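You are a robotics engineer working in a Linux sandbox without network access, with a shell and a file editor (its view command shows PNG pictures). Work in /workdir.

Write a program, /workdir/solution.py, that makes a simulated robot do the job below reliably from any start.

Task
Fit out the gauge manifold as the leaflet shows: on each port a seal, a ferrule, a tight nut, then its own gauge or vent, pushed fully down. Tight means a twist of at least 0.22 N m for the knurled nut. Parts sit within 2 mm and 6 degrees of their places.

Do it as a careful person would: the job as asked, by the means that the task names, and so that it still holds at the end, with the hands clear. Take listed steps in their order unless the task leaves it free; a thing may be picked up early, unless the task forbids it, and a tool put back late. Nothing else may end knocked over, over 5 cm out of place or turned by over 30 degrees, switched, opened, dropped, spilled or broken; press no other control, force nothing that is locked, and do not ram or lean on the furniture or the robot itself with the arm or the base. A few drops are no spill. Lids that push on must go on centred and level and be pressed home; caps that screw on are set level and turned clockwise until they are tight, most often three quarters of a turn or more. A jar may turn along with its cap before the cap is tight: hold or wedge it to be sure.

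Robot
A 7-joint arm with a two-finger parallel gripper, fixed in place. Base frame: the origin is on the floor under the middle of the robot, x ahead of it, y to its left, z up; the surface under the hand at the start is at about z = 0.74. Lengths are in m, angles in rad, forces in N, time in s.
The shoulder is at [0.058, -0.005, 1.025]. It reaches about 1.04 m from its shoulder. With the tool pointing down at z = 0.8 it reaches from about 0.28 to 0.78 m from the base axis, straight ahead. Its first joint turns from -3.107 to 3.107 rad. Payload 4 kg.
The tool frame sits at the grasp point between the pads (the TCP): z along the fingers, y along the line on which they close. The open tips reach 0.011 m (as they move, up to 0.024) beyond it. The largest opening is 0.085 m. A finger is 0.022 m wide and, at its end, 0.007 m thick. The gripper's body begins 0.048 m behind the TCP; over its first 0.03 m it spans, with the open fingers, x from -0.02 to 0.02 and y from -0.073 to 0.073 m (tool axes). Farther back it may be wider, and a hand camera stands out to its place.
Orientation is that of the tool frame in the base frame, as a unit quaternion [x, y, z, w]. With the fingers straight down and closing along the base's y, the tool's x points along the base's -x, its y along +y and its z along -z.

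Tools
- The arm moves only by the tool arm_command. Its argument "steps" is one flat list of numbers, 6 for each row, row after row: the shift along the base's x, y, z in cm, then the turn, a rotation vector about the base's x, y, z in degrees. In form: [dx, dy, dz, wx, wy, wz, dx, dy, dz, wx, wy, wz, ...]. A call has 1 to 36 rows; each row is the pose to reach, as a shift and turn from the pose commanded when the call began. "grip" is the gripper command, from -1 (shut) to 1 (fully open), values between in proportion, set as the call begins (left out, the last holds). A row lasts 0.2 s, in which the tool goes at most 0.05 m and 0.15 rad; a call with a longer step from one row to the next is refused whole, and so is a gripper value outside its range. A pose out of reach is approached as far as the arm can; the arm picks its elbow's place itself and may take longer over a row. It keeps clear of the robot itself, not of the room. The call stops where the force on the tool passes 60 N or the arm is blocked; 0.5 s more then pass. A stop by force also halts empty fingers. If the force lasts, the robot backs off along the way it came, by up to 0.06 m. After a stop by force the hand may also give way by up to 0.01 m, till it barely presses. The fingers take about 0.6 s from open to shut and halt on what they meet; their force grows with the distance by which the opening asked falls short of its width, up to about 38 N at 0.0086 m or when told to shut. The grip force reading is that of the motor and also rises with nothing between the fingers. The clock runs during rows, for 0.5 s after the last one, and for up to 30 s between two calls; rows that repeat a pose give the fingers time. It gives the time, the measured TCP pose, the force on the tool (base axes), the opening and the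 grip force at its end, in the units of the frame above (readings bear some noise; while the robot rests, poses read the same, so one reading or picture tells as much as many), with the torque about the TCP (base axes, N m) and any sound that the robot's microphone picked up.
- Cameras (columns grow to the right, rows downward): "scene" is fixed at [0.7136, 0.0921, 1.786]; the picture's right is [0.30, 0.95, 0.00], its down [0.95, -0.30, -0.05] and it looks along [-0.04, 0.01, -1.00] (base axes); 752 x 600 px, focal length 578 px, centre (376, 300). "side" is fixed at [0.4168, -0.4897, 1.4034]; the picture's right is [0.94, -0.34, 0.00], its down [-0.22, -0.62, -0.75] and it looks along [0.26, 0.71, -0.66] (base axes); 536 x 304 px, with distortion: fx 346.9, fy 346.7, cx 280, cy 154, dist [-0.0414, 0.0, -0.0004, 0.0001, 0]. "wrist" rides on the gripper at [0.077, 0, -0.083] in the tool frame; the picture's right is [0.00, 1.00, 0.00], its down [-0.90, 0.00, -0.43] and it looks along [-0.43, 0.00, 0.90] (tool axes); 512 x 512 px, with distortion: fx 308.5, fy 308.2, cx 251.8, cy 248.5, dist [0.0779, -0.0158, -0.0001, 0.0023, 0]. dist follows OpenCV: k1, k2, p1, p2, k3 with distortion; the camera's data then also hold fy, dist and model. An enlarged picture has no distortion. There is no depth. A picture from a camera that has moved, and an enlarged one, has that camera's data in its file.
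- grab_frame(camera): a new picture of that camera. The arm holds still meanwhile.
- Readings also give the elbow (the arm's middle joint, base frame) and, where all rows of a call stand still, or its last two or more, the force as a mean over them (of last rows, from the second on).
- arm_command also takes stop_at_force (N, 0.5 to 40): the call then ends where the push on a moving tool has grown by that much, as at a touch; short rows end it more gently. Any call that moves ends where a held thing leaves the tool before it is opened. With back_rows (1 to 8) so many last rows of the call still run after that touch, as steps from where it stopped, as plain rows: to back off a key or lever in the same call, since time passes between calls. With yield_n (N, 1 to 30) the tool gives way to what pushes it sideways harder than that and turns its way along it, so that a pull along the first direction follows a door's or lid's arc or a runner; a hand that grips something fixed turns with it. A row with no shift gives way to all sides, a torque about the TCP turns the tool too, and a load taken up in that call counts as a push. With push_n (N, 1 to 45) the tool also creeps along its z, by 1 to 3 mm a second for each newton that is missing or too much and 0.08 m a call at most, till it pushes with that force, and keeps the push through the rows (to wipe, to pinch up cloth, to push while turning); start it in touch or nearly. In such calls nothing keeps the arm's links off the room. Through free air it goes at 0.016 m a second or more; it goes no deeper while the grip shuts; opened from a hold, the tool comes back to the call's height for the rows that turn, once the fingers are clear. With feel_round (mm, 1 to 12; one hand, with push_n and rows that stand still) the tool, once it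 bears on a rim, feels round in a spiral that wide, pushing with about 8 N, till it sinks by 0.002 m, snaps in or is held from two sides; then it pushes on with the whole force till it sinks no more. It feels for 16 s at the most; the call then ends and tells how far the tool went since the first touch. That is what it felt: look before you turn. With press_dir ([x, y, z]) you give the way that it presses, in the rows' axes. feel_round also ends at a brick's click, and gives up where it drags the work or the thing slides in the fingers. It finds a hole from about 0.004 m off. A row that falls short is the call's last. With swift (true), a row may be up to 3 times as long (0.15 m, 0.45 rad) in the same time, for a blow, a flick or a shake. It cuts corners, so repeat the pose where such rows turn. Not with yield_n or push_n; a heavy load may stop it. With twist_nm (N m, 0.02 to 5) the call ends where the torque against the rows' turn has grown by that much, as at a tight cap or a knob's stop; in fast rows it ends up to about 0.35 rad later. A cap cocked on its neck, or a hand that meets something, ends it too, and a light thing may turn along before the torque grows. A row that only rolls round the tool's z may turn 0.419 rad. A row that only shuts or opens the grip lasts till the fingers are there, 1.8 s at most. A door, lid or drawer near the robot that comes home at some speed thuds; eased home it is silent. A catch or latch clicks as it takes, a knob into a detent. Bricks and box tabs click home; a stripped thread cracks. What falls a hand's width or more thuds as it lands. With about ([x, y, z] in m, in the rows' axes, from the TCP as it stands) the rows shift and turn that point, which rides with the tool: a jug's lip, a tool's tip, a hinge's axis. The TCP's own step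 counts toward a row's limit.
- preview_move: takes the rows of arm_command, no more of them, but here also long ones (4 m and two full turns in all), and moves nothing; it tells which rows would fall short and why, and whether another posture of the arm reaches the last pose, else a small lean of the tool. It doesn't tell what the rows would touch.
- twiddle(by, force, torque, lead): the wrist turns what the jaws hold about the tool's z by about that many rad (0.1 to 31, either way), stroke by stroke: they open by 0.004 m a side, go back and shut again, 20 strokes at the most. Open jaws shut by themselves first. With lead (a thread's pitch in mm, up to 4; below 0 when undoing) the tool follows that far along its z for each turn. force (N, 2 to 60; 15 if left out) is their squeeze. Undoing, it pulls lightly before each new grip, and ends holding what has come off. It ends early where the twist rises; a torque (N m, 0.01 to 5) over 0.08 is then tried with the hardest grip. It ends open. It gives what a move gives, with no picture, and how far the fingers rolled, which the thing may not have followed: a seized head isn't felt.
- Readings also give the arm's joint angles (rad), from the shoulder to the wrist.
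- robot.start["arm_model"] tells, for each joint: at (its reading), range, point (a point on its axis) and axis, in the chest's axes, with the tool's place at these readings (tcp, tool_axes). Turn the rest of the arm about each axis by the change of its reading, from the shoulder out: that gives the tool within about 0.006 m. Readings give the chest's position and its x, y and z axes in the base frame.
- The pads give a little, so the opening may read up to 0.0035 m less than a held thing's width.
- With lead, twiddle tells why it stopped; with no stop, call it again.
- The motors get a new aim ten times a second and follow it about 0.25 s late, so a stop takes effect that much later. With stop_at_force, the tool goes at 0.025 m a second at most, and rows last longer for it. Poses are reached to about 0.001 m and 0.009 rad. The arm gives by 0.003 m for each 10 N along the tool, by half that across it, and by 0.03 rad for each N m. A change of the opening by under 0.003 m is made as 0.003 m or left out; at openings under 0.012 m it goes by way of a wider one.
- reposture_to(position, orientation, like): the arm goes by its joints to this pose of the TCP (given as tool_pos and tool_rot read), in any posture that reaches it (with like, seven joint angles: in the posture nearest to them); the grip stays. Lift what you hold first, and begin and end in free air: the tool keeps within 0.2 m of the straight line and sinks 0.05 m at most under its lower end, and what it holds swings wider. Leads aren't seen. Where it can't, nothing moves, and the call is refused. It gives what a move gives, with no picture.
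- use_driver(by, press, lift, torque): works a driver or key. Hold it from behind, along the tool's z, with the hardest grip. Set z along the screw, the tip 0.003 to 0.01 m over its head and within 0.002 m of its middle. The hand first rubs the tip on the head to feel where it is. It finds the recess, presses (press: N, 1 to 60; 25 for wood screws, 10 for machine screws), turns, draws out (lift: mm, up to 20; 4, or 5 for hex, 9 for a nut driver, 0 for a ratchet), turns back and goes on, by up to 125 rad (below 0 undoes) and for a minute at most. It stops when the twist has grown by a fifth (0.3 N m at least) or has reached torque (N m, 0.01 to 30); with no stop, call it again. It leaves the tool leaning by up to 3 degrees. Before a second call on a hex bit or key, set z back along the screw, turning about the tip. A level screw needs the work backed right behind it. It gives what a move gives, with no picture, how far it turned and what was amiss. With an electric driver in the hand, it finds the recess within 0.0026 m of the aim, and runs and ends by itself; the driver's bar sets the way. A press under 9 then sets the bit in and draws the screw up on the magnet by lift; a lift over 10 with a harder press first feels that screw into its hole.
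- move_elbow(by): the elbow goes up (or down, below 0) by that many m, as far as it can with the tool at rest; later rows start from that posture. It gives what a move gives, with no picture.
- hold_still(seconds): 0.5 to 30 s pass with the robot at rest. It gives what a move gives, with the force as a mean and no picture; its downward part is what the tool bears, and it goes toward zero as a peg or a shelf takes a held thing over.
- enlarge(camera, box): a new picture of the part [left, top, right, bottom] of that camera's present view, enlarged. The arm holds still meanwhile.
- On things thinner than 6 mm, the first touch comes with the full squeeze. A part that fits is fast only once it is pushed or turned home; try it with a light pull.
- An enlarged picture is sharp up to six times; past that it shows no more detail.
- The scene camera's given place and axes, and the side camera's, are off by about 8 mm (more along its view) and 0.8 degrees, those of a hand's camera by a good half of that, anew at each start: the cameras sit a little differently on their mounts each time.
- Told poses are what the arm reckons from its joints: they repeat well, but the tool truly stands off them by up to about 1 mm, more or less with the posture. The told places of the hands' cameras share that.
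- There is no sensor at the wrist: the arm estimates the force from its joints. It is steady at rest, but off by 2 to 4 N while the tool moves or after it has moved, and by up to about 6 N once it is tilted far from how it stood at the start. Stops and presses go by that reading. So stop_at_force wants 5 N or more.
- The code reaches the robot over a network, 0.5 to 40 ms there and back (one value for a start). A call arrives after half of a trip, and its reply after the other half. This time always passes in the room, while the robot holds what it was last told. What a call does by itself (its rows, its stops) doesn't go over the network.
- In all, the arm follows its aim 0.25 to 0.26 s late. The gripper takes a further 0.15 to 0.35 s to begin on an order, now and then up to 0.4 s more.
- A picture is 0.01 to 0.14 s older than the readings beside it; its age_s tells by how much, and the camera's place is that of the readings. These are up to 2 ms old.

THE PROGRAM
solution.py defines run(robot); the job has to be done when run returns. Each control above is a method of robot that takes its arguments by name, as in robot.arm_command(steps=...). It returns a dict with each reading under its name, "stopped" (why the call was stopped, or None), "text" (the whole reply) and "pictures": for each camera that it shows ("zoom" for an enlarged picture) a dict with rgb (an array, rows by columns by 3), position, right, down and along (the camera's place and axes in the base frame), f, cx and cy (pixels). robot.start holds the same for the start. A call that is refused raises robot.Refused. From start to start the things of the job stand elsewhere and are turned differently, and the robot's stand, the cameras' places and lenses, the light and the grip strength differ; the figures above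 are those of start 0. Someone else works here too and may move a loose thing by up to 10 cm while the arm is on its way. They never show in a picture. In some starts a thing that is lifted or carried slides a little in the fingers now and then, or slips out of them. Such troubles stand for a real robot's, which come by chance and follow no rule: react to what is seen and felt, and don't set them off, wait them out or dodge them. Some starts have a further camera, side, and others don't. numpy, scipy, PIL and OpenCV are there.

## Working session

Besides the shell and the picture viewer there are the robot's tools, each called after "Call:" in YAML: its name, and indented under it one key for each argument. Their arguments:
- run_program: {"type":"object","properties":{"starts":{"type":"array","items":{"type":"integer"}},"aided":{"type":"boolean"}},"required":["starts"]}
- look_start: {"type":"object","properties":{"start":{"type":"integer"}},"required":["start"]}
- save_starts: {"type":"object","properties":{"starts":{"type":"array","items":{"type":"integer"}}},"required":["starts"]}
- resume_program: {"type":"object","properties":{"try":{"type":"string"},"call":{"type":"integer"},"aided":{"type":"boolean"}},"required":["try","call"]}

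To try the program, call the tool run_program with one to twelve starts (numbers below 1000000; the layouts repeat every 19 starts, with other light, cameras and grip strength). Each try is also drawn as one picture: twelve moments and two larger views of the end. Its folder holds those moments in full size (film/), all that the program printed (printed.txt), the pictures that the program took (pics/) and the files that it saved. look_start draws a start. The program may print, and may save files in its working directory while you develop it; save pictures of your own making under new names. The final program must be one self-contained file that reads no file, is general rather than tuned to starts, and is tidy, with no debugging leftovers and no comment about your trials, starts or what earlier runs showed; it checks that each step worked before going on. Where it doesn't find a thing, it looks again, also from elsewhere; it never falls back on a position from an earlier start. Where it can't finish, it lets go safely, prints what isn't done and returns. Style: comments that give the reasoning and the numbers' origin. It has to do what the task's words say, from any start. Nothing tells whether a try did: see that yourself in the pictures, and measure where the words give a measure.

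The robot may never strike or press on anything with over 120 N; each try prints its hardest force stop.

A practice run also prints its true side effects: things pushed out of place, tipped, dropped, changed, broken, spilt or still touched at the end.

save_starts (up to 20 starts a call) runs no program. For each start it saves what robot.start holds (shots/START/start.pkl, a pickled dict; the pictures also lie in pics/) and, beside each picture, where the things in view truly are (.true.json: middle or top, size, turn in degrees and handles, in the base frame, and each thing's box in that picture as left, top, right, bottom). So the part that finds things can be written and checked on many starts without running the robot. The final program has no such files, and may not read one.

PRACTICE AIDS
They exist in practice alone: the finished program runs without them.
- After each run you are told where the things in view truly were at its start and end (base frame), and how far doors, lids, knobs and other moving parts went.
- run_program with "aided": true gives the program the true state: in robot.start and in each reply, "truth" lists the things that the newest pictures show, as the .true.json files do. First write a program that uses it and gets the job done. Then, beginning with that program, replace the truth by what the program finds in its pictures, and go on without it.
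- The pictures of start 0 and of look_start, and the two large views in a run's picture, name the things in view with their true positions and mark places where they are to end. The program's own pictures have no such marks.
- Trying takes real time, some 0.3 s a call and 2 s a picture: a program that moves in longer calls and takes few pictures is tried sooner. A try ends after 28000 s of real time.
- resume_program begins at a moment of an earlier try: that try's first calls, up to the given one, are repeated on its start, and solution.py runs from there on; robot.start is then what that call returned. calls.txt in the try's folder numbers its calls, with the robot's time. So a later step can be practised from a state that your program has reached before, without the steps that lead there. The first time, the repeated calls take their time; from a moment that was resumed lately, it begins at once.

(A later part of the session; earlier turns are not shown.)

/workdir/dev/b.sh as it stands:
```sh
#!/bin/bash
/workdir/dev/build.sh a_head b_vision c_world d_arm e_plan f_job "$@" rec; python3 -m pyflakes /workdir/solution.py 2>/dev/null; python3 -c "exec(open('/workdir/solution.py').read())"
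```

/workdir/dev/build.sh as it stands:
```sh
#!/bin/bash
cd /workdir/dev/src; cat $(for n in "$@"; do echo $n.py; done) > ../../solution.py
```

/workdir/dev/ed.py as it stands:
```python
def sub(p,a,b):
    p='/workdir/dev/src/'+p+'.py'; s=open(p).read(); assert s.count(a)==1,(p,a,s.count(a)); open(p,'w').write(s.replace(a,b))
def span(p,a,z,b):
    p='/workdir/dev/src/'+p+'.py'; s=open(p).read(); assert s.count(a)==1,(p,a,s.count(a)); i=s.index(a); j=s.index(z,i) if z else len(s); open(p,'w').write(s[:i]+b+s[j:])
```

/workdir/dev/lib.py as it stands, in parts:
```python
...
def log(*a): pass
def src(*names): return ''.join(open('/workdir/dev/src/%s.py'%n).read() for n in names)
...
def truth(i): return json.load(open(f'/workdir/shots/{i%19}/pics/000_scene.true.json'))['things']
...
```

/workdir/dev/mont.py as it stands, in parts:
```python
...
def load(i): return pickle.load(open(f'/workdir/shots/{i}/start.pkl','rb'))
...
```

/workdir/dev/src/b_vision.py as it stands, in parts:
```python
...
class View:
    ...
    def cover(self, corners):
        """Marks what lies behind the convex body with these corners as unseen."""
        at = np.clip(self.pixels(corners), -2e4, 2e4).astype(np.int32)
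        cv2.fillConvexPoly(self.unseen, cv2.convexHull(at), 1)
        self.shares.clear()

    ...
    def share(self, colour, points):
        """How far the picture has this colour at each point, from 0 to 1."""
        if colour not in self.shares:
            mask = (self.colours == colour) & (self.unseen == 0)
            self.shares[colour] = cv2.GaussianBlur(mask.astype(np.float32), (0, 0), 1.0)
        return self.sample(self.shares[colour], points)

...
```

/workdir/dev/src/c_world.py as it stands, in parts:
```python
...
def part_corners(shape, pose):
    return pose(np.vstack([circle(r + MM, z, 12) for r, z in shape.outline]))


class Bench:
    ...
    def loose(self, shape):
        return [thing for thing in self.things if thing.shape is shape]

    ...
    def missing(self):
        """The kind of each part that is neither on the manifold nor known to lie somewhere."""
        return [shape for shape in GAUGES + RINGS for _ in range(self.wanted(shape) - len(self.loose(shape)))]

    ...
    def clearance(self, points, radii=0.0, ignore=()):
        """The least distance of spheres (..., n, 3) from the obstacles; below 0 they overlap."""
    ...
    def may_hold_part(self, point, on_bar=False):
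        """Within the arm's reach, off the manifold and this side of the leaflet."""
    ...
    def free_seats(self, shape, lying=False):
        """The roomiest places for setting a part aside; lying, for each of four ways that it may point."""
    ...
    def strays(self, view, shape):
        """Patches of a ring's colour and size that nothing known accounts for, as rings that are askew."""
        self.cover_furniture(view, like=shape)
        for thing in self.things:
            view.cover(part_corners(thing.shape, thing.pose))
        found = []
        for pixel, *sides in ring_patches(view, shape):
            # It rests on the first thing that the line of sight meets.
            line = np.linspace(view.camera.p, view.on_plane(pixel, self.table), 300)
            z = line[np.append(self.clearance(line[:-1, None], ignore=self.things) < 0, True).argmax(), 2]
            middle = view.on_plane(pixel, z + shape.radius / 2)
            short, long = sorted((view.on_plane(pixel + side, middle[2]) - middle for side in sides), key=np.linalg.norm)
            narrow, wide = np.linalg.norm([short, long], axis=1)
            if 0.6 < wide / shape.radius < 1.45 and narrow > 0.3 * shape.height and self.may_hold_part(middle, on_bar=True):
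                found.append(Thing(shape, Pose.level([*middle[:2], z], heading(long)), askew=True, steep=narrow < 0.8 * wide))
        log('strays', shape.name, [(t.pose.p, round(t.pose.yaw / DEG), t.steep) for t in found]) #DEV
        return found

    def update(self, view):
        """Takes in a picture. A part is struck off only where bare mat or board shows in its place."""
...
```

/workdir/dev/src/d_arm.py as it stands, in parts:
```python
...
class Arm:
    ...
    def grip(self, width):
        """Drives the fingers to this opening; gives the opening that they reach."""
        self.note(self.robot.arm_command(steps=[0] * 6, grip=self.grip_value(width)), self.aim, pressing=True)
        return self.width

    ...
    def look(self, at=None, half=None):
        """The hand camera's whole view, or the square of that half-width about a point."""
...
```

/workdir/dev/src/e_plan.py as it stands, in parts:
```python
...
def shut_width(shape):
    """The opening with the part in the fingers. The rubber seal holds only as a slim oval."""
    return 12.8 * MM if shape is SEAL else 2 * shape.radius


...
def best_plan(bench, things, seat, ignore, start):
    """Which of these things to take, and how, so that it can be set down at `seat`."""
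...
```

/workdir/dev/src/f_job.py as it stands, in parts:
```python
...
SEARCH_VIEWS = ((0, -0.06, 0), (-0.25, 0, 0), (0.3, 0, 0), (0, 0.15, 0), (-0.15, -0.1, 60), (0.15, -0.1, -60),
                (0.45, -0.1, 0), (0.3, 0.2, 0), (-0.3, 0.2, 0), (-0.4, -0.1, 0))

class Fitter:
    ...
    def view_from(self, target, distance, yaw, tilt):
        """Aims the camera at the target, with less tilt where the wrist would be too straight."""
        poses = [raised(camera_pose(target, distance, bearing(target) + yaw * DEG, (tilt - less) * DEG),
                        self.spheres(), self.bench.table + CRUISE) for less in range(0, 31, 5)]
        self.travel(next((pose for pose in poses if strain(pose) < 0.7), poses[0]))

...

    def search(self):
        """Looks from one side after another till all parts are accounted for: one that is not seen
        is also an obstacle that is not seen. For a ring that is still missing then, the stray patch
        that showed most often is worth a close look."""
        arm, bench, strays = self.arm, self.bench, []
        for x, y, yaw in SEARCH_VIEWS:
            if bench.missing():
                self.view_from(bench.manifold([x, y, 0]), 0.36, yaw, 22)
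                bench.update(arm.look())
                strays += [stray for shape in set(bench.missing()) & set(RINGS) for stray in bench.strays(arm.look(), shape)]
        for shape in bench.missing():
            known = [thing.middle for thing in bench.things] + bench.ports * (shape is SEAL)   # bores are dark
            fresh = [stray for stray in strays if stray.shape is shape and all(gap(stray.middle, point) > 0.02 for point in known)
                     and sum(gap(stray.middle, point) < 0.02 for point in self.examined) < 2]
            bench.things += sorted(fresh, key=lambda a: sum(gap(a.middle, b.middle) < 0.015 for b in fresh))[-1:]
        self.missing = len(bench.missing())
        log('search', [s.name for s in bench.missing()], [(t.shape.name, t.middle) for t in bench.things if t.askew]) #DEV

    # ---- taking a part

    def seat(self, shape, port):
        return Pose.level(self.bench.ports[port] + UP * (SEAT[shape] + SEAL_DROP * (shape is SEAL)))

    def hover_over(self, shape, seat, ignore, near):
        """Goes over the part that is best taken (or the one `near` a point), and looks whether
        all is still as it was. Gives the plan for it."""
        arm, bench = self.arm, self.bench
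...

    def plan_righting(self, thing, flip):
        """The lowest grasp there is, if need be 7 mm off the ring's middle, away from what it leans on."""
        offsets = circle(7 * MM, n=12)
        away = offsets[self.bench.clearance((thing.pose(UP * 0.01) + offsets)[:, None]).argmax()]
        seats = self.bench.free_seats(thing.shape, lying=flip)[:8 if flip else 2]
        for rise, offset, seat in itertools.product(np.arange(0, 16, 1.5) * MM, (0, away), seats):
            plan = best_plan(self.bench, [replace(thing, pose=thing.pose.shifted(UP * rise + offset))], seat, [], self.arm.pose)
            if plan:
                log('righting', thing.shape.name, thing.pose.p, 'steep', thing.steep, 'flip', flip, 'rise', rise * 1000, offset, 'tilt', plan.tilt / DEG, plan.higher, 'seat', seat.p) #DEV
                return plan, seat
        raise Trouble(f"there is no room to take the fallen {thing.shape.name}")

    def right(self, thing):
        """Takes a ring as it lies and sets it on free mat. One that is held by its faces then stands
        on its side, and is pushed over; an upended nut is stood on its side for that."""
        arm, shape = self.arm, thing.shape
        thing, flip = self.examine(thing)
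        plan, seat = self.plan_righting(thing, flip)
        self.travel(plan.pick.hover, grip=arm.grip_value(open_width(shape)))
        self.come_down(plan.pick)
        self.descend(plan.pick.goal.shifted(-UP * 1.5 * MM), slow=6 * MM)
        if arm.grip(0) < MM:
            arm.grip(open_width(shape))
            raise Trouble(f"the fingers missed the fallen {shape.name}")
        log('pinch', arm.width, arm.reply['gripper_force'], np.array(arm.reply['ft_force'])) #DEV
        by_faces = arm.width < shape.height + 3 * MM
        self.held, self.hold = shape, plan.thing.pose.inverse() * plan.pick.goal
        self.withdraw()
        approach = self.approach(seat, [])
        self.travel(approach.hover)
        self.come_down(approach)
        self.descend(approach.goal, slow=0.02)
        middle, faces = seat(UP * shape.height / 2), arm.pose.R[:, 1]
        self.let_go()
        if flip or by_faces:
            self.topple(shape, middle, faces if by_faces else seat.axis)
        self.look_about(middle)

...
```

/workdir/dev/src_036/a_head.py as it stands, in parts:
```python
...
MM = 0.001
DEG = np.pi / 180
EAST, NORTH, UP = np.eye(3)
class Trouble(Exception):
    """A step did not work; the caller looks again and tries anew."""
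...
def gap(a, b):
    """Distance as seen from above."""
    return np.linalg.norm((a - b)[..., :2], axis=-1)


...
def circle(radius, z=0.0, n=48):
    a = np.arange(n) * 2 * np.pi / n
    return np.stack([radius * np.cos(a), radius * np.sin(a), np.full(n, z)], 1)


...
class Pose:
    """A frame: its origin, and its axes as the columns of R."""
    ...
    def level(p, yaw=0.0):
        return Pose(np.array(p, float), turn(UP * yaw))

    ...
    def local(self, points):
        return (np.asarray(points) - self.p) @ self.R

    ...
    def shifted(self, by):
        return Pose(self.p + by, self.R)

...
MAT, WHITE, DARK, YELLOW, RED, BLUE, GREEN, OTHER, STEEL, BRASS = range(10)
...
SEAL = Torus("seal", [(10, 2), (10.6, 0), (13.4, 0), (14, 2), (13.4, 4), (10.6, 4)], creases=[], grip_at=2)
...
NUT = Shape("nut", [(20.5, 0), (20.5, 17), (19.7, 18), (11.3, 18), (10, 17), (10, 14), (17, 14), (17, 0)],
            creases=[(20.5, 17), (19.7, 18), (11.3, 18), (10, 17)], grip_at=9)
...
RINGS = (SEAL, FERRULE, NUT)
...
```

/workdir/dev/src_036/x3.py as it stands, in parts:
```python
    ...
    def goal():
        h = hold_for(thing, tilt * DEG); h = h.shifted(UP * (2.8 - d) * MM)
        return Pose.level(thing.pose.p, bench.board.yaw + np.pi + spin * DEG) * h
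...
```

```bash
cd /workdir; cat > dev/e6.py <<'E'
import sys; sys.path.insert(0,'dev')
from ed import *
sub('c_world','''        for thing in self.things:
            view.cover(part_corners(thing.shape, thing.pose))
        found = []
        for pixel''','''        for thing in self.things:
            if thing.shape is shape or not (shape is SEAL and view.enlarged):
                view.cover(part_corners(thing.shape, thing.pose))
        found, leeway = [], 0.24 if view.enlarged else 0.42
        for pixel''')
sub('c_world','''            if 0.6 < wide / shape.radius < 1.45 and narrow > 0.3 * shape.height and self.may_hold_part(middle, on_bar=True):
''','''            if (abs(wide / shape.radius - 1) < leeway and narrow > 0.3 * shape.height and self.may_hold_part(middle, on_bar=True)
                    and (shape is not NUT or view.share(MAT, middle + circle(0.03)).mean() > 0.3)):   # much else is grey
''')
span('f_job','    def search(self):','    # ---- taking a part','''    def search(self):
        """Looks from one side after another till all parts are accounted for: one that is not seen
        is also an obstacle that is not seen. A ring that is still missing then is taken to be the
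        stray patch that most often held up in an enlargement."""
        arm, bench, strays = self.arm, self.bench, []
        for x, y, yaw in SEARCH_VIEWS:
            if bench.missing():
                self.view_from(bench.manifold([x, y, 0]), 0.36, yaw, 22)
                bench.update(arm.look())
                for shape in set(bench.missing()) & set(RINGS):
                    for patch in bench.strays(arm.look(), shape)[:8]:
                        strays += bench.strays(arm.look(patch.middle, 0.04), shape)
        for shape in bench.missing():
            fresh = [stray for stray in strays if stray.shape is shape
                     and all(gap(stray.middle, thing.middle) > 0.01 for thing in bench.loose(shape))
                     and sum(gap(stray.middle, point) < 0.02 for point in self.examined) < 2]
            bench.things += sorted(fresh, key=lambda a: sum(gap(a.middle, b.middle) < 0.015 for b in fresh))[-1:]
        self.missing = len(bench.missing())
        log('search', [s.name for s in bench.missing()], [(t.shape.name, t.middle) for t in bench.things if t.askew]) #DEV

''')
span('f_job','    def plan_righting','    def right(self','''    def plan_righting(self, thing, flip):
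        """A low and steep grasp, if need be 7 mm off the ring's middle, away from what it leans on."""
        offsets = circle(7 * MM, n=12)
        away = offsets[self.bench.clearance((thing.pose(UP * 0.01) + offsets)[:, None]).argmax()]
        seats = self.bench.free_seats(thing.shape, lying=flip)[:8 if flip else 2]
        options = []
        for rise, offset, seat in itertools.product(np.arange(0, 16, 2) * MM, (0 * away, away), seats):
            cost = 0.5 * rise / MM + offset.any()
            if all(cost + 0.3 < total for total, *_ in options):
                plan = best_plan(self.bench, [replace(thing, pose=thing.pose.shifted(UP * rise + offset))], seat, [], self.arm.pose)
                options += [(cost + plan.pick.cost, plan, seat)] if plan else []
                log('righting', thing.shape.name, thing.pose.p, 'steep', thing.steep, 'flip', flip, 'rise', rise * 1000, offset, 'tilt', plan.tilt / DEG, plan.higher, 'seat', seat.p, options[-1][0]) if plan else 0 #DEV
        if not options:
            raise Trouble(f"there is no room to take the fallen {thing.shape.name}")
        return min(options, key=lambda option: option[0])[1:]

''')
sub('f_job','''plan.pick.goal.shifted(-UP * 1.5 * MM), slow=6 * MM)''','''plan.pick.goal.shifted(-UP * 3.5 * MM), slow=8 * MM)''')
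sub('f_job','''(0.45, -0.1, 0), (0.3, 0.2, 0), (-0.3, 0.2, 0), (-0.4, -0.1, 0))''','''(0.45, -0.1, 0), (0.4, 0.25, 0), (-0.35, 0.22, 0), (-0.4, -0.1, 0))''')
E
python3 dev/e6.py; dev/b.sh; python3 - <<'E'
import sys; sys.path.insert(0,'dev')
from lib import *
exec(src('a_head'))
FX=pickle.load(open('dev/fixed.pkl','rb'))
for i in range(19):
    k=[j for j in (i,i+19,i+38) if j in FX][0]
    m=Pose.level(*FX[k][0])
    P=np.array([m.local(t['centre']) for t in truth(i)])
    print(i,m.p[:2],round(m.yaw/DEG),'x',P[:,0].min().round(2),P[:,0].max().round(2),'y',P[:,1].min().round(2),P[:,1].max().round(2))
E
```

```text
0 [0.687 0.164] 90 x -0.3 0.4 y -0.12 0.17
1 [0.552 0.26 ] 90 x -0.38 0.35 y -0.21 0.15
2 [0.63  0.196] 91 x -0.39 0.45 y -0.19 0.21
3 [ 0.513 -0.388] 45 x -0.26 0.44 y -0.1 0.17
4 [0.606 0.1  ] 90 x -0.29 0.43 y -0.08 0.25
5 [0.636 0.262] 90 x -0.39 0.42 y -0.12 0.22
6 [0.632 0.201] 90 x -0.35 0.32 y -0.2 0.19
7 [0.622 0.283] 90 x -0.4 0.41 y -0.17 0.17
8 [ 0.569 -0.26 ] 44 x -0.36 0.41 y -0.1 0.21
9 [0.691 0.102] 90 x -0.35 0.34 y -0.18 0.2
10 [0.679 0.049] 90 x -0.37 0.38 y -0.14 0.2
11 [0.584 0.103] 90 x -0.32 0.38 y -0.2 0.19
12 [0.595 0.258] 90 x -0.36 0.36 y -0.13 0.25
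13 [0.673 0.158] 90 x -0.34 0.32 y -0.1 0.15
14 [0.682 0.059] 89 x -0.34 0.36 y -0.17 0.21
15 [0.695 0.098] 90 x -0.3 0.43 y -0.07 0.23
16 [0.628 0.204] 90 x -0.35 0.43 y -0.06 0.21
17 [0.601 0.057] 90 x -0.38 0.43 y -0.16 0.21
18 [0.703 0.116] 90 x -0.4 0.43 y -0.18 0.23
```

```bash
cd /workdir; cat > dev/e7.py <<'E'
import sys; sys.path.insert(0,'dev')
from ed import *
sub('f_job','''        if arm.grip(0) < MM:
''','''        if not MM < arm.grip(0) < shut_width(shape) + 5 * MM:
''')
E
python3 dev/e7.py; dev/b.sh; cp -r dev/src dev/src_038
```

```text
(no output)
```

Call:
run_program:
  starts: [57,59,63,66,69,75,60,62,64,58,71,65]
  aided: true

```text
start 57: the program ran to its end; ended at 1004 s after 506 calls; force stops 0; side effects: none; picture: runs/038_start57/film.png
truly, at the start (base frame, m): rubber seal middle [0.741, -0.128, 0.757], turned -98.0 degrees; brass ferrule middle [0.728, 0.135, 0.745], turned 113.0 degrees; thermal gauge middle [0.585, 0.206, 0.794], turned 79.0 degrees; rubber seal middle [0.749, -0.069, 0.757], turned -98.0 degrees; brass ferrule middle [0.511, 0.061, 0.745], turned -15.0 degrees; thermocouple gauge middle [0.634, 0.291, 0.793], turned 178.0 degrees; rubber seal middle [0.682, -0.12, 0.757], turned -98.0 degrees; brass ferrule middle [0.571, 0.437, 0.745], turned 134.0 degrees; cold cathode gauge middle [0.795, 0.562, 0.795], turned -150.0 degrees; rubber seal middle [0.69, -0.061, 0.757], turned -98.0 degrees; brass ferrule middle [0.554, 0.274, 0.745], turned 85.0 degrees; vent fitting middle [0.812, 0.394, 0.786], turned 4.0 degrees; knurled nut middle [0.581, 0.083, 0.749], turned 25.0 degrees; knurled nut middle [0.777, 0.028, 0.749], turned -146.0 degrees; knurled nut middle [0.786, 0.149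, 0.749], turned -101.0 degrees; knurled nut middle [0.575, -0.137, 0.749], turned -13.0 degrees
truly, at the end (base frame, m): rubber seal middle [0.685, 0.2, 0.81], turned -90.0 degrees; brass ferrule middle [0.685, 0.28, 0.817], turned 112.0 degrees; thermal gauge middle [0.685, 0.28, 0.85], turned 79.0 degrees; rubber seal middle [0.685, 0.04, 0.81], turned -96.0 degrees; brass ferrule middle [0.685, 0.12, 0.817], turned -15.0 degrees; thermocouple gauge middle [0.685, 0.2, 0.849], turned -171.0 degrees; rubber seal middle [0.685, 0.12, 0.81], turned -93.0 degrees; brass ferrule middle [0.685, 0.04, 0.817], turned 125.0 degrees; cold cathode gauge middle [0.685, 0.12, 0.851], turned 120.0 degrees; rubber seal middle [0.685, 0.28, 0.81], turned -25.0 degrees; brass ferrule middle [0.685, 0.2, 0.817], turned 115.0 degrees; vent fitting middle [0.685, 0.04, 0.842], turned 12.0 degrees; knurled nut middle [0.685, 0.04, 0.817], turned 16.0 degrees; knurled nut middle [0.685, 0.12, 0.817], turned -166.0 degrees; knurled nut middle [0.685, 0.28, 0.817], turned -81.0 degrees; knurled nut middle [0.685, 0.2, 0.817], turned -6.0 degrees
solution.py:40: RuntimeWarning: invalid value encountered in divide
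  return v / np.linalg.norm(v, axis=-1, keepdims=True)
calls 506 wall 1092

start 59: the program ran to its end; ended at 964 s after 469 calls; force stops 0; side effects: none; picture: runs/038_start59/film.png
truly, at the start (base frame, m): rubber seal middle [0.702, -0.128, 0.757], turned -98.0 degrees; brass ferrule middle [0.421, 0.264, 0.745], turned 147.0 degrees; thermal gauge middle [0.691, 0.646, 0.794], turned 3.0 degrees; rubber seal middle [0.711, -0.068, 0.757], turned -98.0 degrees; brass ferrule middle [0.572, -0.065, 0.745], turned 161.0 degrees; thermocouple gauge middle [0.518, 0.265, 0.793], turned 33.0 degrees; rubber seal middle [0.643, -0.12, 0.757], turned -98.0 degrees; brass ferrule middle [0.468, 0.203, 0.745], turned 25.0 degrees; cold cathode gauge middle [0.808, 0.632, 0.795], turned 106.0 degrees; rubber seal middle [0.651, -0.06, 0.757], turned -98.0 degrees; brass ferrule middle [0.553, 0.413, 0.745], turned 172.0 degrees; vent fitting middle [0.542, 0.216, 0.754], turned 111.0 degrees; knurled nut middle [0.58, 0.026, 0.749], turned 101.0 degrees; knurled nut middle [0.726, 0.014, 0.749], turned 23.0 degrees; knurled nut middle [0.495, 0.12, 0.749], turned 173.0 degrees; knurled nut middle [0.542, -0.195, 0.749], turned 93.0 degrees
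truly, at the end (base frame, m): brass ferrule middle [0.635, 0.33, 0.817], turned 147.0 degrees; thermal gauge middle [0.635, 0.33, 0.85], turned -39.0 degrees; brass ferrule middle [0.635, 0.17, 0.817], turned 161.0 degrees; thermocouple gauge middle [0.635, 0.25, 0.849], turned 27.0 degrees; brass ferrule middle [0.636, 0.25, 0.817], turned 26.0 degrees; cold cathode gauge middle [0.635, 0.17, 0.851], turned 42.0 degrees; brass ferrule middle [0.635, 0.09, 0.817], turned 171.0 degrees; vent fitting middle [0.635, 0.09, 0.842], turned 70.0 degrees; knurled nut middle [0.635, 0.09, 0.817], turned 78.0 degrees; knurled nut middle [0.635, 0.17, 0.817], turned -4.0 degrees; knurled nut middle [0.635, 0.25, 0.817], turned 153.0 degrees; knurled nut middle [0.635, 0.33, 0.817], turned 112.0 degrees; leaflet middle [0.881, 0.272, 0.873], turned -89.0 degrees; seal board middle [0.677, -0.094, 0.747], turned -98.0 degrees; gauge holder middle [0.645, 0.51, 0.754], turned -90.0 degrees
solution.py:40: RuntimeWarning: invalid value encountered in divide
  return v / np.linalg.norm(v, axis=-1, keepdims=True)
calls 469 wall 1002

start 63: the program ran to its end; ended at 935 s after 457 calls; force stops 0; side effects: none; picture: runs/038_start63/film.png
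truly, at the start (base frame, m): rubber seal middle [0.689, -0.144, 0.757], turned -88.0 degrees; brass ferrule middle [0.441, 0.326, 0.745], turned -93.0 degrees; thermal gauge middle [0.497, 0.139, 0.794], turned -160.0 degrees; rubber seal middle [0.687, -0.084, 0.757], turned -88.0 degrees; brass ferrule middle [0.529, 0.355, 0.745], turned 4.0 degrees; thermocouple gauge middle [0.457, 0.38, 0.793], turned 127.0 degrees; rubber seal middle [0.629, -0.146, 0.757], turned -88.0 degrees; brass ferrule middle [0.583, 0.217, 0.745], turned 151.0 degrees; cold cathode gauge middle [0.832, 0.526, 0.795], turned 167.0 degrees; rubber seal middle [0.627, -0.086, 0.757], turned -88.0 degrees; brass ferrule middle [0.724, 0.374, 0.745], turned 67.0 degrees; vent fitting middle [0.479, 0.223, 0.786], turned -152.0 degrees; knurled nut middle [0.725, 0.162, 0.749], turned -108.0 degrees; knurled nut middle [0.526, -0.117, 0.749], turned 66.0 degrees; knurled nut middle [0.581, 0.033, 0.749], turned -144.0 degrees; knurled nut middle [0.673, -0.013, 0.749], turned 13.0 degrees
truly, at the end (base frame, m): rubber seal middle [0.635, 0.33, 0.81], turned -71.0 degrees; brass ferrule middle [0.635, 0.33, 0.817], turned -144.0 degrees; thermal gauge middle [0.635, 0.33, 0.85], turned -157.0 degrees; rubber seal middle [0.635, 0.17, 0.81], turned -82.0 degrees; brass ferrule middle [0.635, 0.09, 0.817], turned 5.0 degrees; thermocouple gauge middle [0.635, 0.25, 0.849], turned 106.0 degrees; rubber seal middle [0.635, 0.25, 0.81], turned -78.0 degrees; brass ferrule middle [0.635, 0.17, 0.817], turned 151.0 degrees; cold cathode gauge middle [0.635, 0.17, 0.851], turned 88.0 degrees; rubber seal middle [0.635, 0.09, 0.81], turned -93.0 degrees; brass ferrule middle [0.635, 0.25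, 0.817], turned 66.0 degrees; vent fitting middle [0.635, 0.09, 0.842], turned -153.0 degrees; knurled nut middle [0.635, 0.09, 0.817], turned -155.0 degrees; knurled nut middle [0.635, 0.25, 0.817], turned 32.0 degrees; knurled nut middle [0.635, 0.17, 0.817], turned -166.0 degrees; knurled nut middle [0.635, 0.33, 0.817], turned 43.0 degrees
solution.py:40: RuntimeWarning: invalid value encountered in divide
  return v / np.linalg.norm(v, axis=-1, keepdims=True)
calls 457 wall 977

start 66: the program ran to its end; ended at 930 s after 453 calls; force stops 0; side effects: none; picture: runs/038_start66/film.png
truly, at the start (base frame, m): rubber seal middle [0.732, -0.23, 0.757], turned -77.0 degrees; brass ferrule middle [0.6, 0.011, 0.745], turned -89.0 degrees; thermal gauge middle [0.693, 0.35, 0.794], turned -173.0 degrees; rubber seal middle [0.719, -0.171, 0.757], turned -77.0 degrees; brass ferrule middle [0.754, 0.297, 0.745], turned 123.0 degrees; thermocouple gauge middle [0.493, 0.288, 0.793], turned -170.0 degrees; rubber seal middle [0.674, -0.243, 0.757], turned -77.0 degrees; brass ferrule middle [0.768, 0.156, 0.745], turned -41.0 degrees; cold cathode gauge middle [0.869, 0.441, 0.795], turned -90.0 degrees; rubber seal middle [0.66, -0.185, 0.757], turned -77.0 degrees; brass ferrule middle [0.631, 0.287, 0.745], turned -85.0 degrees; vent fitting middle [0.599, 0.372, 0.786], turned 10.0 degrees; knurled nut middle [0.546, 0.016, 0.749], turned 11.0 degrees; knurled nut middle [0.507, -0.142, 0.749], turned 40.0 degrees; knurled nut middle [0.562, -0.058, 0.749], turned 20.0 degrees; knurled nut middle [0.755, -0.064, 0.749], turned -35.0 degrees
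truly, at the end (base frame, m): rubber seal middle [0.685, 0.15, 0.81], turned -83.0 degrees; brass ferrule middle [0.685, -0.01, 0.817], turned -89.0 degrees; thermal gauge middle [0.685, 0.23, 0.85], turned 177.0 degrees; rubber seal middle [0.685, -0.011, 0.81], turned -95.0 degrees; brass ferrule middle [0.685, 0.15, 0.817], turned 142.0 degrees; thermocouple gauge middle [0.685, 0.15, 0.849], turned 170.0 degrees; rubber seal middle [0.685, 0.23, 0.81], turned -82.0 degrees; brass ferrule middle [0.685, 0.07, 0.817], turned -42.0 degrees; cold cathode gauge middle [0.685, 0.07, 0.851], turned -78.0 degrees; rubber seal middle [0.685, 0.069, 0.81], turned -79.0 degrees; brass ferrule middle [0.685, 0.23, 0.817], turned -5.0 degrees; vent fitting middle [0.685, -0.01, 0.842], turned 10.0 degrees; knurled nut middle [0.685, -0.01, 0.817], turned -8.0 degrees; knurled nut middle [0.685, 0.23, 0.817], turned 45.0 degrees; knurled nut middle [0.685, 0.15, 0.817], turned -1.0 degrees; knurled nut middle [0.685, 0.07, 0.817], turned -41.0 degrees
solution.py:40: RuntimeWarning: invalid value encountered in divide
  return v / np.linalg.norm(v, axis=-1, keepdims=True)
calls 453 wall 964

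start 69: the program ran to its end; ended at 1154 s after 703 calls; force stops 0; side effects: none; picture: runs/038_start69/film.png
truly, at the start (base frame, m): rubber seal middle [0.729, -0.082, 0.757], turned -74.0 degrees; brass ferrule middle [0.543, 0.226, 0.745], turned -26.0 degrees; thermal gauge middle [0.398, 0.524, 0.76], turned -121.0 degrees; rubber seal middle [0.712, -0.024, 0.757], turned -74.0 degrees; brass ferrule middle [0.695, 0.172, 0.745], turned 153.0 degrees; thermocouple gauge middle [0.373, 0.459, 0.793], turned -63.0 degrees; rubber seal middle [0.671, -0.098, 0.757], turned -74.0 degrees; brass ferrule middle [0.667, 0.41, 0.745], turned 112.0 degrees; cold cathode gauge middle [0.476, 0.417, 0.765], turned -116.0 degrees; rubber seal middle [0.655, -0.04, 0.757], turned -74.0 degrees; brass ferrule middle [0.455, 0.185, 0.745], turned 35.0 degrees; vent fitting middle [0.344, 0.621, 0.754], turned -162.0 degrees; knurled nut middle [0.517, 0.043, 0.749], turned -105.0 degrees; knurled nut middle [0.411, 0.349, 0.749], turned -148.0 degrees; knurled nut middle [0.651, 0.093, 0.749], turned -177.0 degrees; knurled nut middle [0.436, -0.048, 0.749], turned -61.0 degrees
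truly, at the end (base frame, m): brass ferrule middle [0.543, 0.226, 0.745], turned -26.0 degrees; thermal gauge middle [0.407, 0.28, 0.794], turned -83.0 degrees; rubber seal middle [0.41, 0.263, 0.753], turned -141.0 degrees; thermocouple gauge middle [0.585, 0.3, 0.849], turned -93.0 degrees; brass ferrule middle [0.585, 0.3, 0.817], turned 111.0 degrees; cold cathode gauge middle [0.585, 0.22, 0.851], turned -69.0 degrees; brass ferrule middle [0.585, 0.22, 0.817], turned 35.0 degrees; vent fitting middle [0.585, 0.14, 0.842], turned 143.0 degrees; knurled nut middle [0.585, 0.3, 0.817], turned -97.0 degrees; knurled nut middle [0.585, 0.14, 0.817], turned -175.0 degrees; knurled nut middle [0.585, 0.22, 0.817], turned 158.0 degrees; knurled nut middle [0.436, -0.048, 0.749], turned -61.0 degrees; seal board middle [0.702, -0.065, 0.747], turned -78.0 degrees; leaflet middle [0.841, 0.347, 0.873], turned -91.0 degrees
Not done on port 4 from the end cap: seal, ferrule, nut, tightening, thermal gauge
calls 703 wall 1306

start 75: the program ran to its end; ended at 1118 s after 549 calls; force stops 0; side effects: none; picture: runs/038_start75/film.png
truly, at the start (base frame, m): rubber seal middle [0.701, -0.187, 0.757], turned -102.0 degrees; brass ferrule middle [0.516, 0.282, 0.745], turned 55.0 degrees; thermal gauge middle [0.877, 0.398, 0.794], turned 172.0 degrees; rubber seal middle [0.713, -0.128, 0.757], turned -102.0 degrees; brass ferrule middle [0.473, 0.199, 0.745], turned 87.0 degrees; thermocouple gauge middle [0.717, 0.548, 0.793], turned -31.0 degrees; rubber seal middle [0.643, -0.175, 0.757], turned -102.0 degrees; brass ferrule middle [0.484, 0.392, 0.745], turned 139.0 degrees; cold cathode gauge middle [0.564, 0.197, 0.795], turned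 -106.0 degrees; rubber seal middle [0.655, -0.116, 0.757], turned -102.0 degrees; brass ferrule middle [0.805, 0.418, 0.745], turned 121.0 degrees; vent fitting middle [0.722, 0.137, 0.786], turned -58.0 degrees; knurled nut middle [0.579, 0.106, 0.749], turned 151.0 degrees; knurled nut middle [0.791, -0.284, 0.749], turned 144.0 degrees; knurled nut middle [0.567, -0.132, 0.749], turned 129.0 degrees; knurled nut middle [0.507, 0.058, 0.749], turned 46.0 degrees
truly, at the end (base frame, m): brass ferrule middle [0.685, 0.07, 0.817], turned 54.0 degrees; thermal gauge middle [0.685, 0.23, 0.85], turned 136.0 degrees; brass ferrule middle [0.685, 0.15, 0.817], turned 36.0 degrees; thermocouple gauge middle [0.685, 0.15, 0.849], turned -23.0 degrees; brass ferrule middle [0.685, -0.01, 0.817], turned 128.0 degrees; cold cathode gauge middle [0.685, 0.07, 0.851], turned -106.0 degrees; brass ferrule middle [0.685, 0.23, 0.817], turned 90.0 degrees; vent fitting middle [0.685, -0.01, 0.842], turned -57.0 degrees; knurled nut middle [0.685, 0.07, 0.817], turned 111.0 degrees; knurled nut middle [0.685, 0.23, 0.817], turned 132.0 degrees; knurled nut middle [0.685, -0.01, 0.817], turned 129.0 degrees; knurled nut middle [0.685, 0.15, 0.817], turned 20.0 degrees; leaflet middle [0.963, 0.116, 0.873], turned -105.0 degrees; seal board middle [0.673, -0.155, 0.747], turned -102.0 degrees; gauge holder middle [0.695, 0.41, 0.754], turned -90.0 degrees
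calls 549 wall 1172

start 60: the program ran to its end; ended at 932 s after 452 calls; force stops 0; side effects: none; picture: runs/038_start60/film.png
truly, at the start (base frame, m): rubber seal middle [0.357, -0.568, 0.757], turned -114.0 degrees; brass ferrule middle [0.44, -0.596, 0.745], turned -49.0 degrees; thermal gauge middle [0.844, -0.1, 0.794], turned 40.0 degrees; rubber seal middle [0.381, -0.514, 0.757], turned -114.0 degrees; brass ferrule middle [0.663, -0.26, 0.745], turned -14.0 degrees; thermocouple gauge middle [0.506, -0.257, 0.793], turned -128.0 degrees; rubber seal middle [0.302, -0.544, 0.757], turned -114.0 degrees; brass ferrule middle [0.503, -0.17, 0.745], turned 84.0 degrees; cold cathode gauge middle [0.614, -0.118, 0.795], turned -138.0 degrees; rubber seal middle [0.326, -0.489, 0.757], turned -114.0 degrees; brass ferrule middle [0.677, 0.014, 0.745], turned 135.0 degrees; vent fitting middle [0.6, -0.395, 0.786], turned -26.0 degrees; knurled nut middle [0.475, -0.321, 0.749], turned 120.0 degrees; knurled nut middle [0.403, -0.253, 0.749], turned -31.0 degrees; knurled nut middle [0.344, -0.369, 0.749], turned 110.0 degrees; knurled nut middle [0.256, -0.398, 0.749], turned -4.0 degrees
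truly, at the end (base frame, m): rubber seal middle [0.498, -0.4, 0.81], turned -114.0 degrees; brass ferrule middle [0.555, -0.343, 0.817], turned -49.0 degrees; thermal gauge middle [0.612, -0.287, 0.85], turned 17.0 degrees; rubber seal middle [0.612, -0.287, 0.81], turned -25.0 degrees; thermocouple gauge middle [0.555, -0.343, 0.849], turned -140.0 degrees; rubber seal middle [0.555, -0.343, 0.81], turned -122.0 degrees; brass ferrule middle [0.442, -0.456, 0.817], turned 84.0 degrees; cold cathode gauge middle [0.499, -0.399, 0.851], turned -144.0 degrees; rubber seal middle [0.442, -0.456, 0.81], turned -122.0 degrees; brass ferrule middle [0.499, -0.4, 0.817], turned 136.0 degrees; vent fitting middle [0.442, -0.456, 0.842], turned -27.0 degrees; knurled nut middle [0.499, -0.399, 0.817], turned 116.0 degrees; knurled nut middle [0.612, -0.286, 0.817], turned -8.0 degrees; knurled nut middle [0.442, -0.456, 0.817], turned 85.0 degrees; knurled nut middle [0.555, -0.343, 0.817], turned 7.0 degrees; leaflet middle [0.671, -0.588, 0.873], turned -141.0 degrees
calls 452 wall 991

start 62: the program ran to its end; ended at 1026 s after 495 calls; force stops 0; side effects: none; picture: runs/038_start62/film.png
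truly, at the start (base frame, m): rubber seal middle [0.684, -0.02, 0.757], turned -67.0 degrees; brass ferrule middle [0.518, 0.404, 0.745], turned -134.0 degrees; thermal gauge middle [0.5, 0.313, 0.794], turned -74.0 degrees; rubber seal middle [0.661, 0.035, 0.757], turned -67.0 degrees; brass ferrule middle [0.674, 0.223, 0.745], turned -33.0 degrees; thermocouple gauge middle [0.731, 0.253, 0.793], turned -19.0 degrees; rubber seal middle [0.629, -0.044, 0.757], turned -67.0 degrees; brass ferrule middle [0.61, 0.686, 0.745], turned 123.0 degrees; cold cathode gauge middle [0.484, 0.513, 0.795], turned -116.0 degrees; rubber seal middle [0.605, 0.011, 0.757], turned -67.0 degrees; brass ferrule middle [0.755, 0.587, 0.745], turned -171.0 degrees; vent fitting middle [0.421, 0.324, 0.786], turned 111.0 degrees; knurled nut middle [0.686, 0.116, 0.749], turned -146.0 degrees; knurled nut middle [0.517, -0.073, 0.749], turned 29.0 degrees; knurled nut middle [0.477, 0.194, 0.749], turned -145.0 degrees; knurled nut middle [0.692, -0.133, 0.749], turned 149.0 degrees
truly, at the end (base frame, m): brass ferrule middle [0.635, 0.14, 0.817], turned -144.0 degrees; thermal gauge middle [0.635, 0.38, 0.85], turned -70.0 degrees; thermocouple gauge middle [0.635, 0.3, 0.849], turned -14.0 degrees; brass ferrule middle [0.635, 0.22, 0.817], turned 145.0 degrees; cold cathode gauge middle [0.635, 0.22, 0.851], turned -120.0 degrees; brass ferrule middle [0.635, 0.38, 0.817], turned 158.0 degrees; vent fitting middle [0.635, 0.14, 0.842], turned 82.0 degrees; knurled nut middle [0.635, 0.38, 0.817], turned -151.0 degrees; knurled nut middle [0.635, 0.22, 0.817], turned 2.0 degrees; knurled nut middle [0.635, 0.14, 0.817], turned -134.0 degrees; knurled nut middle [0.635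, 0.3, 0.817], turned 138.0 degrees; leaflet middle [0.877, 0.263, 0.873], turned -90.0 degrees; seal board middle [0.644, -0.006, 0.747], turned -67.0 degrees; gauge holder middle [0.645, 0.56, 0.754], turned -90.0 degrees
calls 495 wall 1084

start 64: the program ran to its end; ended at 1012 s after 484 calls; force stops 0; side effects: none; picture: runs/038_start64/film.png
truly, at the start (base frame, m): rubber seal middle [0.65, -0.107, 0.757], turned -114.0 degrees; brass ferrule middle [0.715, 0.207, 0.745], turned 180.0 degrees; thermal gauge middle [0.686, 0.384, 0.794], turned 75.0 degrees; rubber seal middle [0.675, -0.052, 0.757], turned -114.0 degrees; brass ferrule middle [0.518, 0.18, 0.745], turned 27.0 degrees; thermocouple gauge middle [0.787, 0.623, 0.793], turned -18.0 degrees; rubber seal middle [0.595, -0.082, 0.757], turned -114.0 degrees; brass ferrule middle [0.512, 0.375, 0.745], turned 62.0 degrees; cold cathode gauge middle [0.533, 0.541, 0.795], turned -112.0 degrees; rubber seal middle [0.62, -0.028, 0.757], turned -114.0 degrees; brass ferrule middle [0.449, 0.408, 0.745], turned 38.0 degrees; vent fitting middle [0.603, 0.693, 0.786], turned -112.0 degrees; knurled nut middle [0.463, 0.29, 0.749], turned 151.0 degrees; knurled nut middle [0.506, -0.116, 0.749], turned 151.0 degrees; knurled nut middle [0.56, 0.24, 0.749], turned 19.0 degrees; knurled nut middle [0.474, 0.094, 0.749], turned -164.0 degrees
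truly, at the end (base frame, m): brass ferrule middle [0.635, 0.3, 0.817], turned -180.0 degrees; thermal gauge middle [0.635, 0.38, 0.85], turned 75.0 degrees; brass ferrule middle [0.635, 0.22, 0.817], turned 26.0 degrees; thermocouple gauge middle [0.635, 0.3, 0.849], turned 71.0 degrees; brass ferrule middle [0.635, 0.14, 0.817], turned 50.0 degrees; cold cathode gauge middle [0.635, 0.22, 0.851], turned -141.0 degrees; brass ferrule middle [0.635, 0.38, 0.817], turned 29.0 degrees; vent fitting middle [0.635, 0.14, 0.842], turned -112.0 degrees; knurled nut middle [0.635, 0.14, 0.817], turned 142.0 degrees; knurled nut middle [0.635, 0.3, 0.817], turned 127.0 degrees; knurled nut middle [0.635, 0.22, 0.817], turned 12.0 degrees; knurled nut middle [0.635, 0.38, 0.817], turned 173.0 degrees; leaflet middle [0.887, 0.175, 0.873], turned -101.0 degrees; seal board middle [0.635, -0.067, 0.747], turned -114.0 degrees; gauge holder middle [0.614, 0.526, 0.754], turned -80.0 degrees
calls 484 wall 1066

start 58: the program ran to its end; ended at 1165 s after 598 calls; force stops 0; side effects: none; picture: runs/038_start58/film.png
truly, at the start (base frame, m): rubber seal middle [0.644, -0.122, 0.757], turned -124.0 degrees; brass ferrule middle [0.633, 0.076, 0.745], turned -145.0 degrees; thermal gauge middle [0.671, 0.284, 0.794], turned 43.0 degrees; rubber seal middle [0.678, -0.073, 0.757], turned -124.0 degrees; brass ferrule middle [0.687, 0.142, 0.745], turned -100.0 degrees; thermocouple gauge middle [0.766, 0.567, 0.793], turned 91.0 degrees; rubber seal middle [0.595, -0.089, 0.757], turned -124.0 degrees; brass ferrule middle [0.452, 0.607, 0.745], turned 88.0 degrees; cold cathode gauge middle [0.625, 0.462, 0.795], turned -105.0 degrees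; rubber seal middle [0.629, -0.039, 0.757], turned -124.0 degrees; brass ferrule middle [0.418, 0.119, 0.745], turned -125.0 degrees; vent fitting middle [0.402, 0.415, 0.786], turned 146.0 degrees; knurled nut middle [0.473, 0.449, 0.749], turned -63.0 degrees; knurled nut middle [0.496, 0.269, 0.749], turned -69.0 degrees; knurled nut middle [0.459, -0.074, 0.749], turned -170.0 degrees; knurled nut middle [0.423, 0.013, 0.749], turned 77.0 degrees
truly, at the end (base frame, m): brass ferrule middle [0.585, 0.22, 0.817], turned -97.0 degrees; thermal gauge middle [0.585, 0.38, 0.85], turned 43.0 degrees; brass ferrule middle [0.585, 0.14, 0.817], turned -103.0 degrees; thermocouple gauge middle [0.585, 0.3, 0.849], turned 120.0 degrees; brass ferrule middle [0.585, 0.3, 0.817], turned 87.0 degrees; cold cathode gauge middle [0.585, 0.22, 0.851], turned -105.0 degrees; brass ferrule middle [0.585, 0.38, 0.817], turned -124.0 degrees; vent fitting middle [0.585, 0.14, 0.842], turned 136.0 degrees; knurled nut middle [0.585, 0.22, 0.817], turned -96.0 degrees; knurled nut middle [0.585, 0.14, 0.817], turned -38.0 degrees; knurled nut middle [0.585, 0.38, 0.817], turned 173.0 degrees; knurled nut middle [0.585, 0.3, 0.817], turned 51.0 degrees; leaflet middle [0.853, 0.21, 0.873], turned -98.0 degrees; gauge holder middle [0.595, 0.56, 0.754], turned -90.0 degrees
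calls 598 wall 1233

start 71: the program ran to its end; ended at 1012 s after 509 calls; force stops 0; side effects: none; picture: runs/038_start71/film.png
truly, at the start (base frame, m): rubber seal middle [0.627, -0.186, 0.757], turned -93.0 degrees; brass ferrule middle [0.568, 0.089, 0.745], turned 124.0 degrees; thermal gauge middle [0.545, 0.254, 0.794], turned -43.0 degrees; rubber seal middle [0.63, -0.126, 0.757], turned -93.0 degrees; brass ferrule middle [0.518, 0.056, 0.745], turned 5.0 degrees; thermocouple gauge middle [0.558, 0.423, 0.793], turned -57.0 degrees; rubber seal middle [0.568, -0.183, 0.757], turned -93.0 degrees; brass ferrule middle [0.581, 0.349, 0.745], turned -104.0 degrees; cold cathode gauge middle [0.749, 0.149, 0.795], turned -83.0 degrees; rubber seal middle [0.57, -0.124, 0.757], turned -93.0 degrees; brass ferrule middle [0.854, 0.237, 0.745], turned -164.0 degrees; vent fitting middle [0.639, 0.261, 0.786], turned 131.0 degrees; knurled nut middle [0.493, -0.151, 0.749], turned 15.0 degrees; knurled nut middle [0.47, -0.274, 0.749], turned 122.0 degrees; knurled nut middle [0.75, -0.144, 0.749], turned 36.0 degrees; knurled nut middle [0.561, -0.26, 0.749], turned -123.0 degrees
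truly, at the end (base frame, m): brass ferrule middle [0.685, -0.06, 0.817], turned 123.0 degrees; thermal gauge middle [0.685, 0.18, 0.85], turned -43.0 degrees; rubber seal middle [0.685, -0.06, 0.81], turned -94.0 degrees; brass ferrule middle [0.685, 0.02, 0.817], turned 6.0 degrees; thermocouple gauge middle [0.685, 0.1, 0.849], turned -37.0 degrees; brass ferrule middle [0.685, 0.1, 0.817], turned -135.0 degrees; cold cathode gauge middle [0.749, 0.149, 0.795], turned -83.0 degrees; rubber seal middle [0.685, 0.02, 0.81], turned -97.0 degrees; brass ferrule middle [0.685, 0.18, 0.817], turned 137.0 degrees; vent fitting middle [0.685, -0.06, 0.842], turned 132.0 degrees; knurled nut middle [0.685, 0.02, 0.817], turned 51.0 degrees; knurled nut middle [0.685, 0.18, 0.817], turned 156.0 degrees; knurled nut middle [0.685, -0.06, 0.817], turned 17.0 degrees; knurled nut middle [0.685, 0.1, 0.817], turned -147.0 degrees; seal board middle [0.599, -0.156, 0.747], turned -93.0 degrees
Not done on port 2 from the end cap: cold cathode gauge
calls 509 wall 1112

start 65: the program ran to its end; ended at 1011 s after 506 calls; force stops 0; side effects: none; picture: runs/038_start65/film.png
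truly, at the start (base frame, m): rubber seal middle [0.303, -0.507, 0.757], turned -164.0 degrees; brass ferrule middle [0.618, -0.319, 0.745], turned 78.0 degrees; thermal gauge middle [0.44, -0.12, 0.794], turned -170.0 degrees; rubber seal middle [0.361, -0.491, 0.757], turned -164.0 degrees; brass ferrule middle [0.603, 0.015, 0.745], turned 28.0 degrees; thermocouple gauge middle [0.726, -0.164, 0.793], turned -10.0 degrees; rubber seal middle [0.287, -0.45, 0.757], turned -164.0 degrees; brass ferrule middle [0.695, -0.282, 0.745], turned -15.0 degrees; cold cathode gauge middle [0.701, 0.109, 0.795], turned 66.0 degrees; rubber seal middle [0.345, -0.433, 0.757], turned -164.0 degrees; brass ferrule middle [0.863, 0.033, 0.745], turned 115.0 degrees; vent fitting middle [0.645, 0.05, 0.786], turned -56.0 degrees; knurled nut middle [0.515, -0.049, 0.749], turned -58.0 degrees; knurled nut middle [0.516, -0.438, 0.749], turned 34.0 degrees; knurled nut middle [0.248, -0.284, 0.749], turned 166.0 degrees; knurled nut middle [0.512, -0.237, 0.749], turned -92.0 degrees
truly, at the end (base frame, m): rubber seal middle [0.647, -0.181, 0.81], turned 40.0 degrees; thermal gauge middle [0.648, -0.18, 0.85], turned -170.0 degrees; brass ferrule middle [0.591, -0.237, 0.817], turned 8.0 degrees; thermocouple gauge middle [0.591, -0.237, 0.849], turned -19.0 degrees; rubber seal middle [0.591, -0.236, 0.81], turned -130.0 degrees; brass ferrule middle [0.534, -0.293, 0.817], turned -15.0 degrees; cold cathode gauge middle [0.534, -0.293, 0.851], turned 70.0 degrees; rubber seal middle [0.478, -0.35, 0.81], turned -152.0 degrees; brass ferrule middle [0.647, -0.18, 0.817], turned 76.0 degrees; vent fitting middle [0.477, -0.35, 0.842], turned -66.0 degrees; knurled nut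 middle [0.59, -0.237, 0.817], turned -89.0 degrees; knurled nut middle [0.534, -0.293, 0.817], turned 34.0 degrees; knurled nut middle [0.647, -0.18, 0.817], turned 159.0 degrees; knurled nut middle [0.477, -0.35, 0.817], turned -97.0 degrees; leaflet middle [0.693, -0.509, 0.873], turned -128.0 degrees; seal board middle [0.327, -0.484, 0.747], turned -161.0 degrees
calls 506 wall 1069
```

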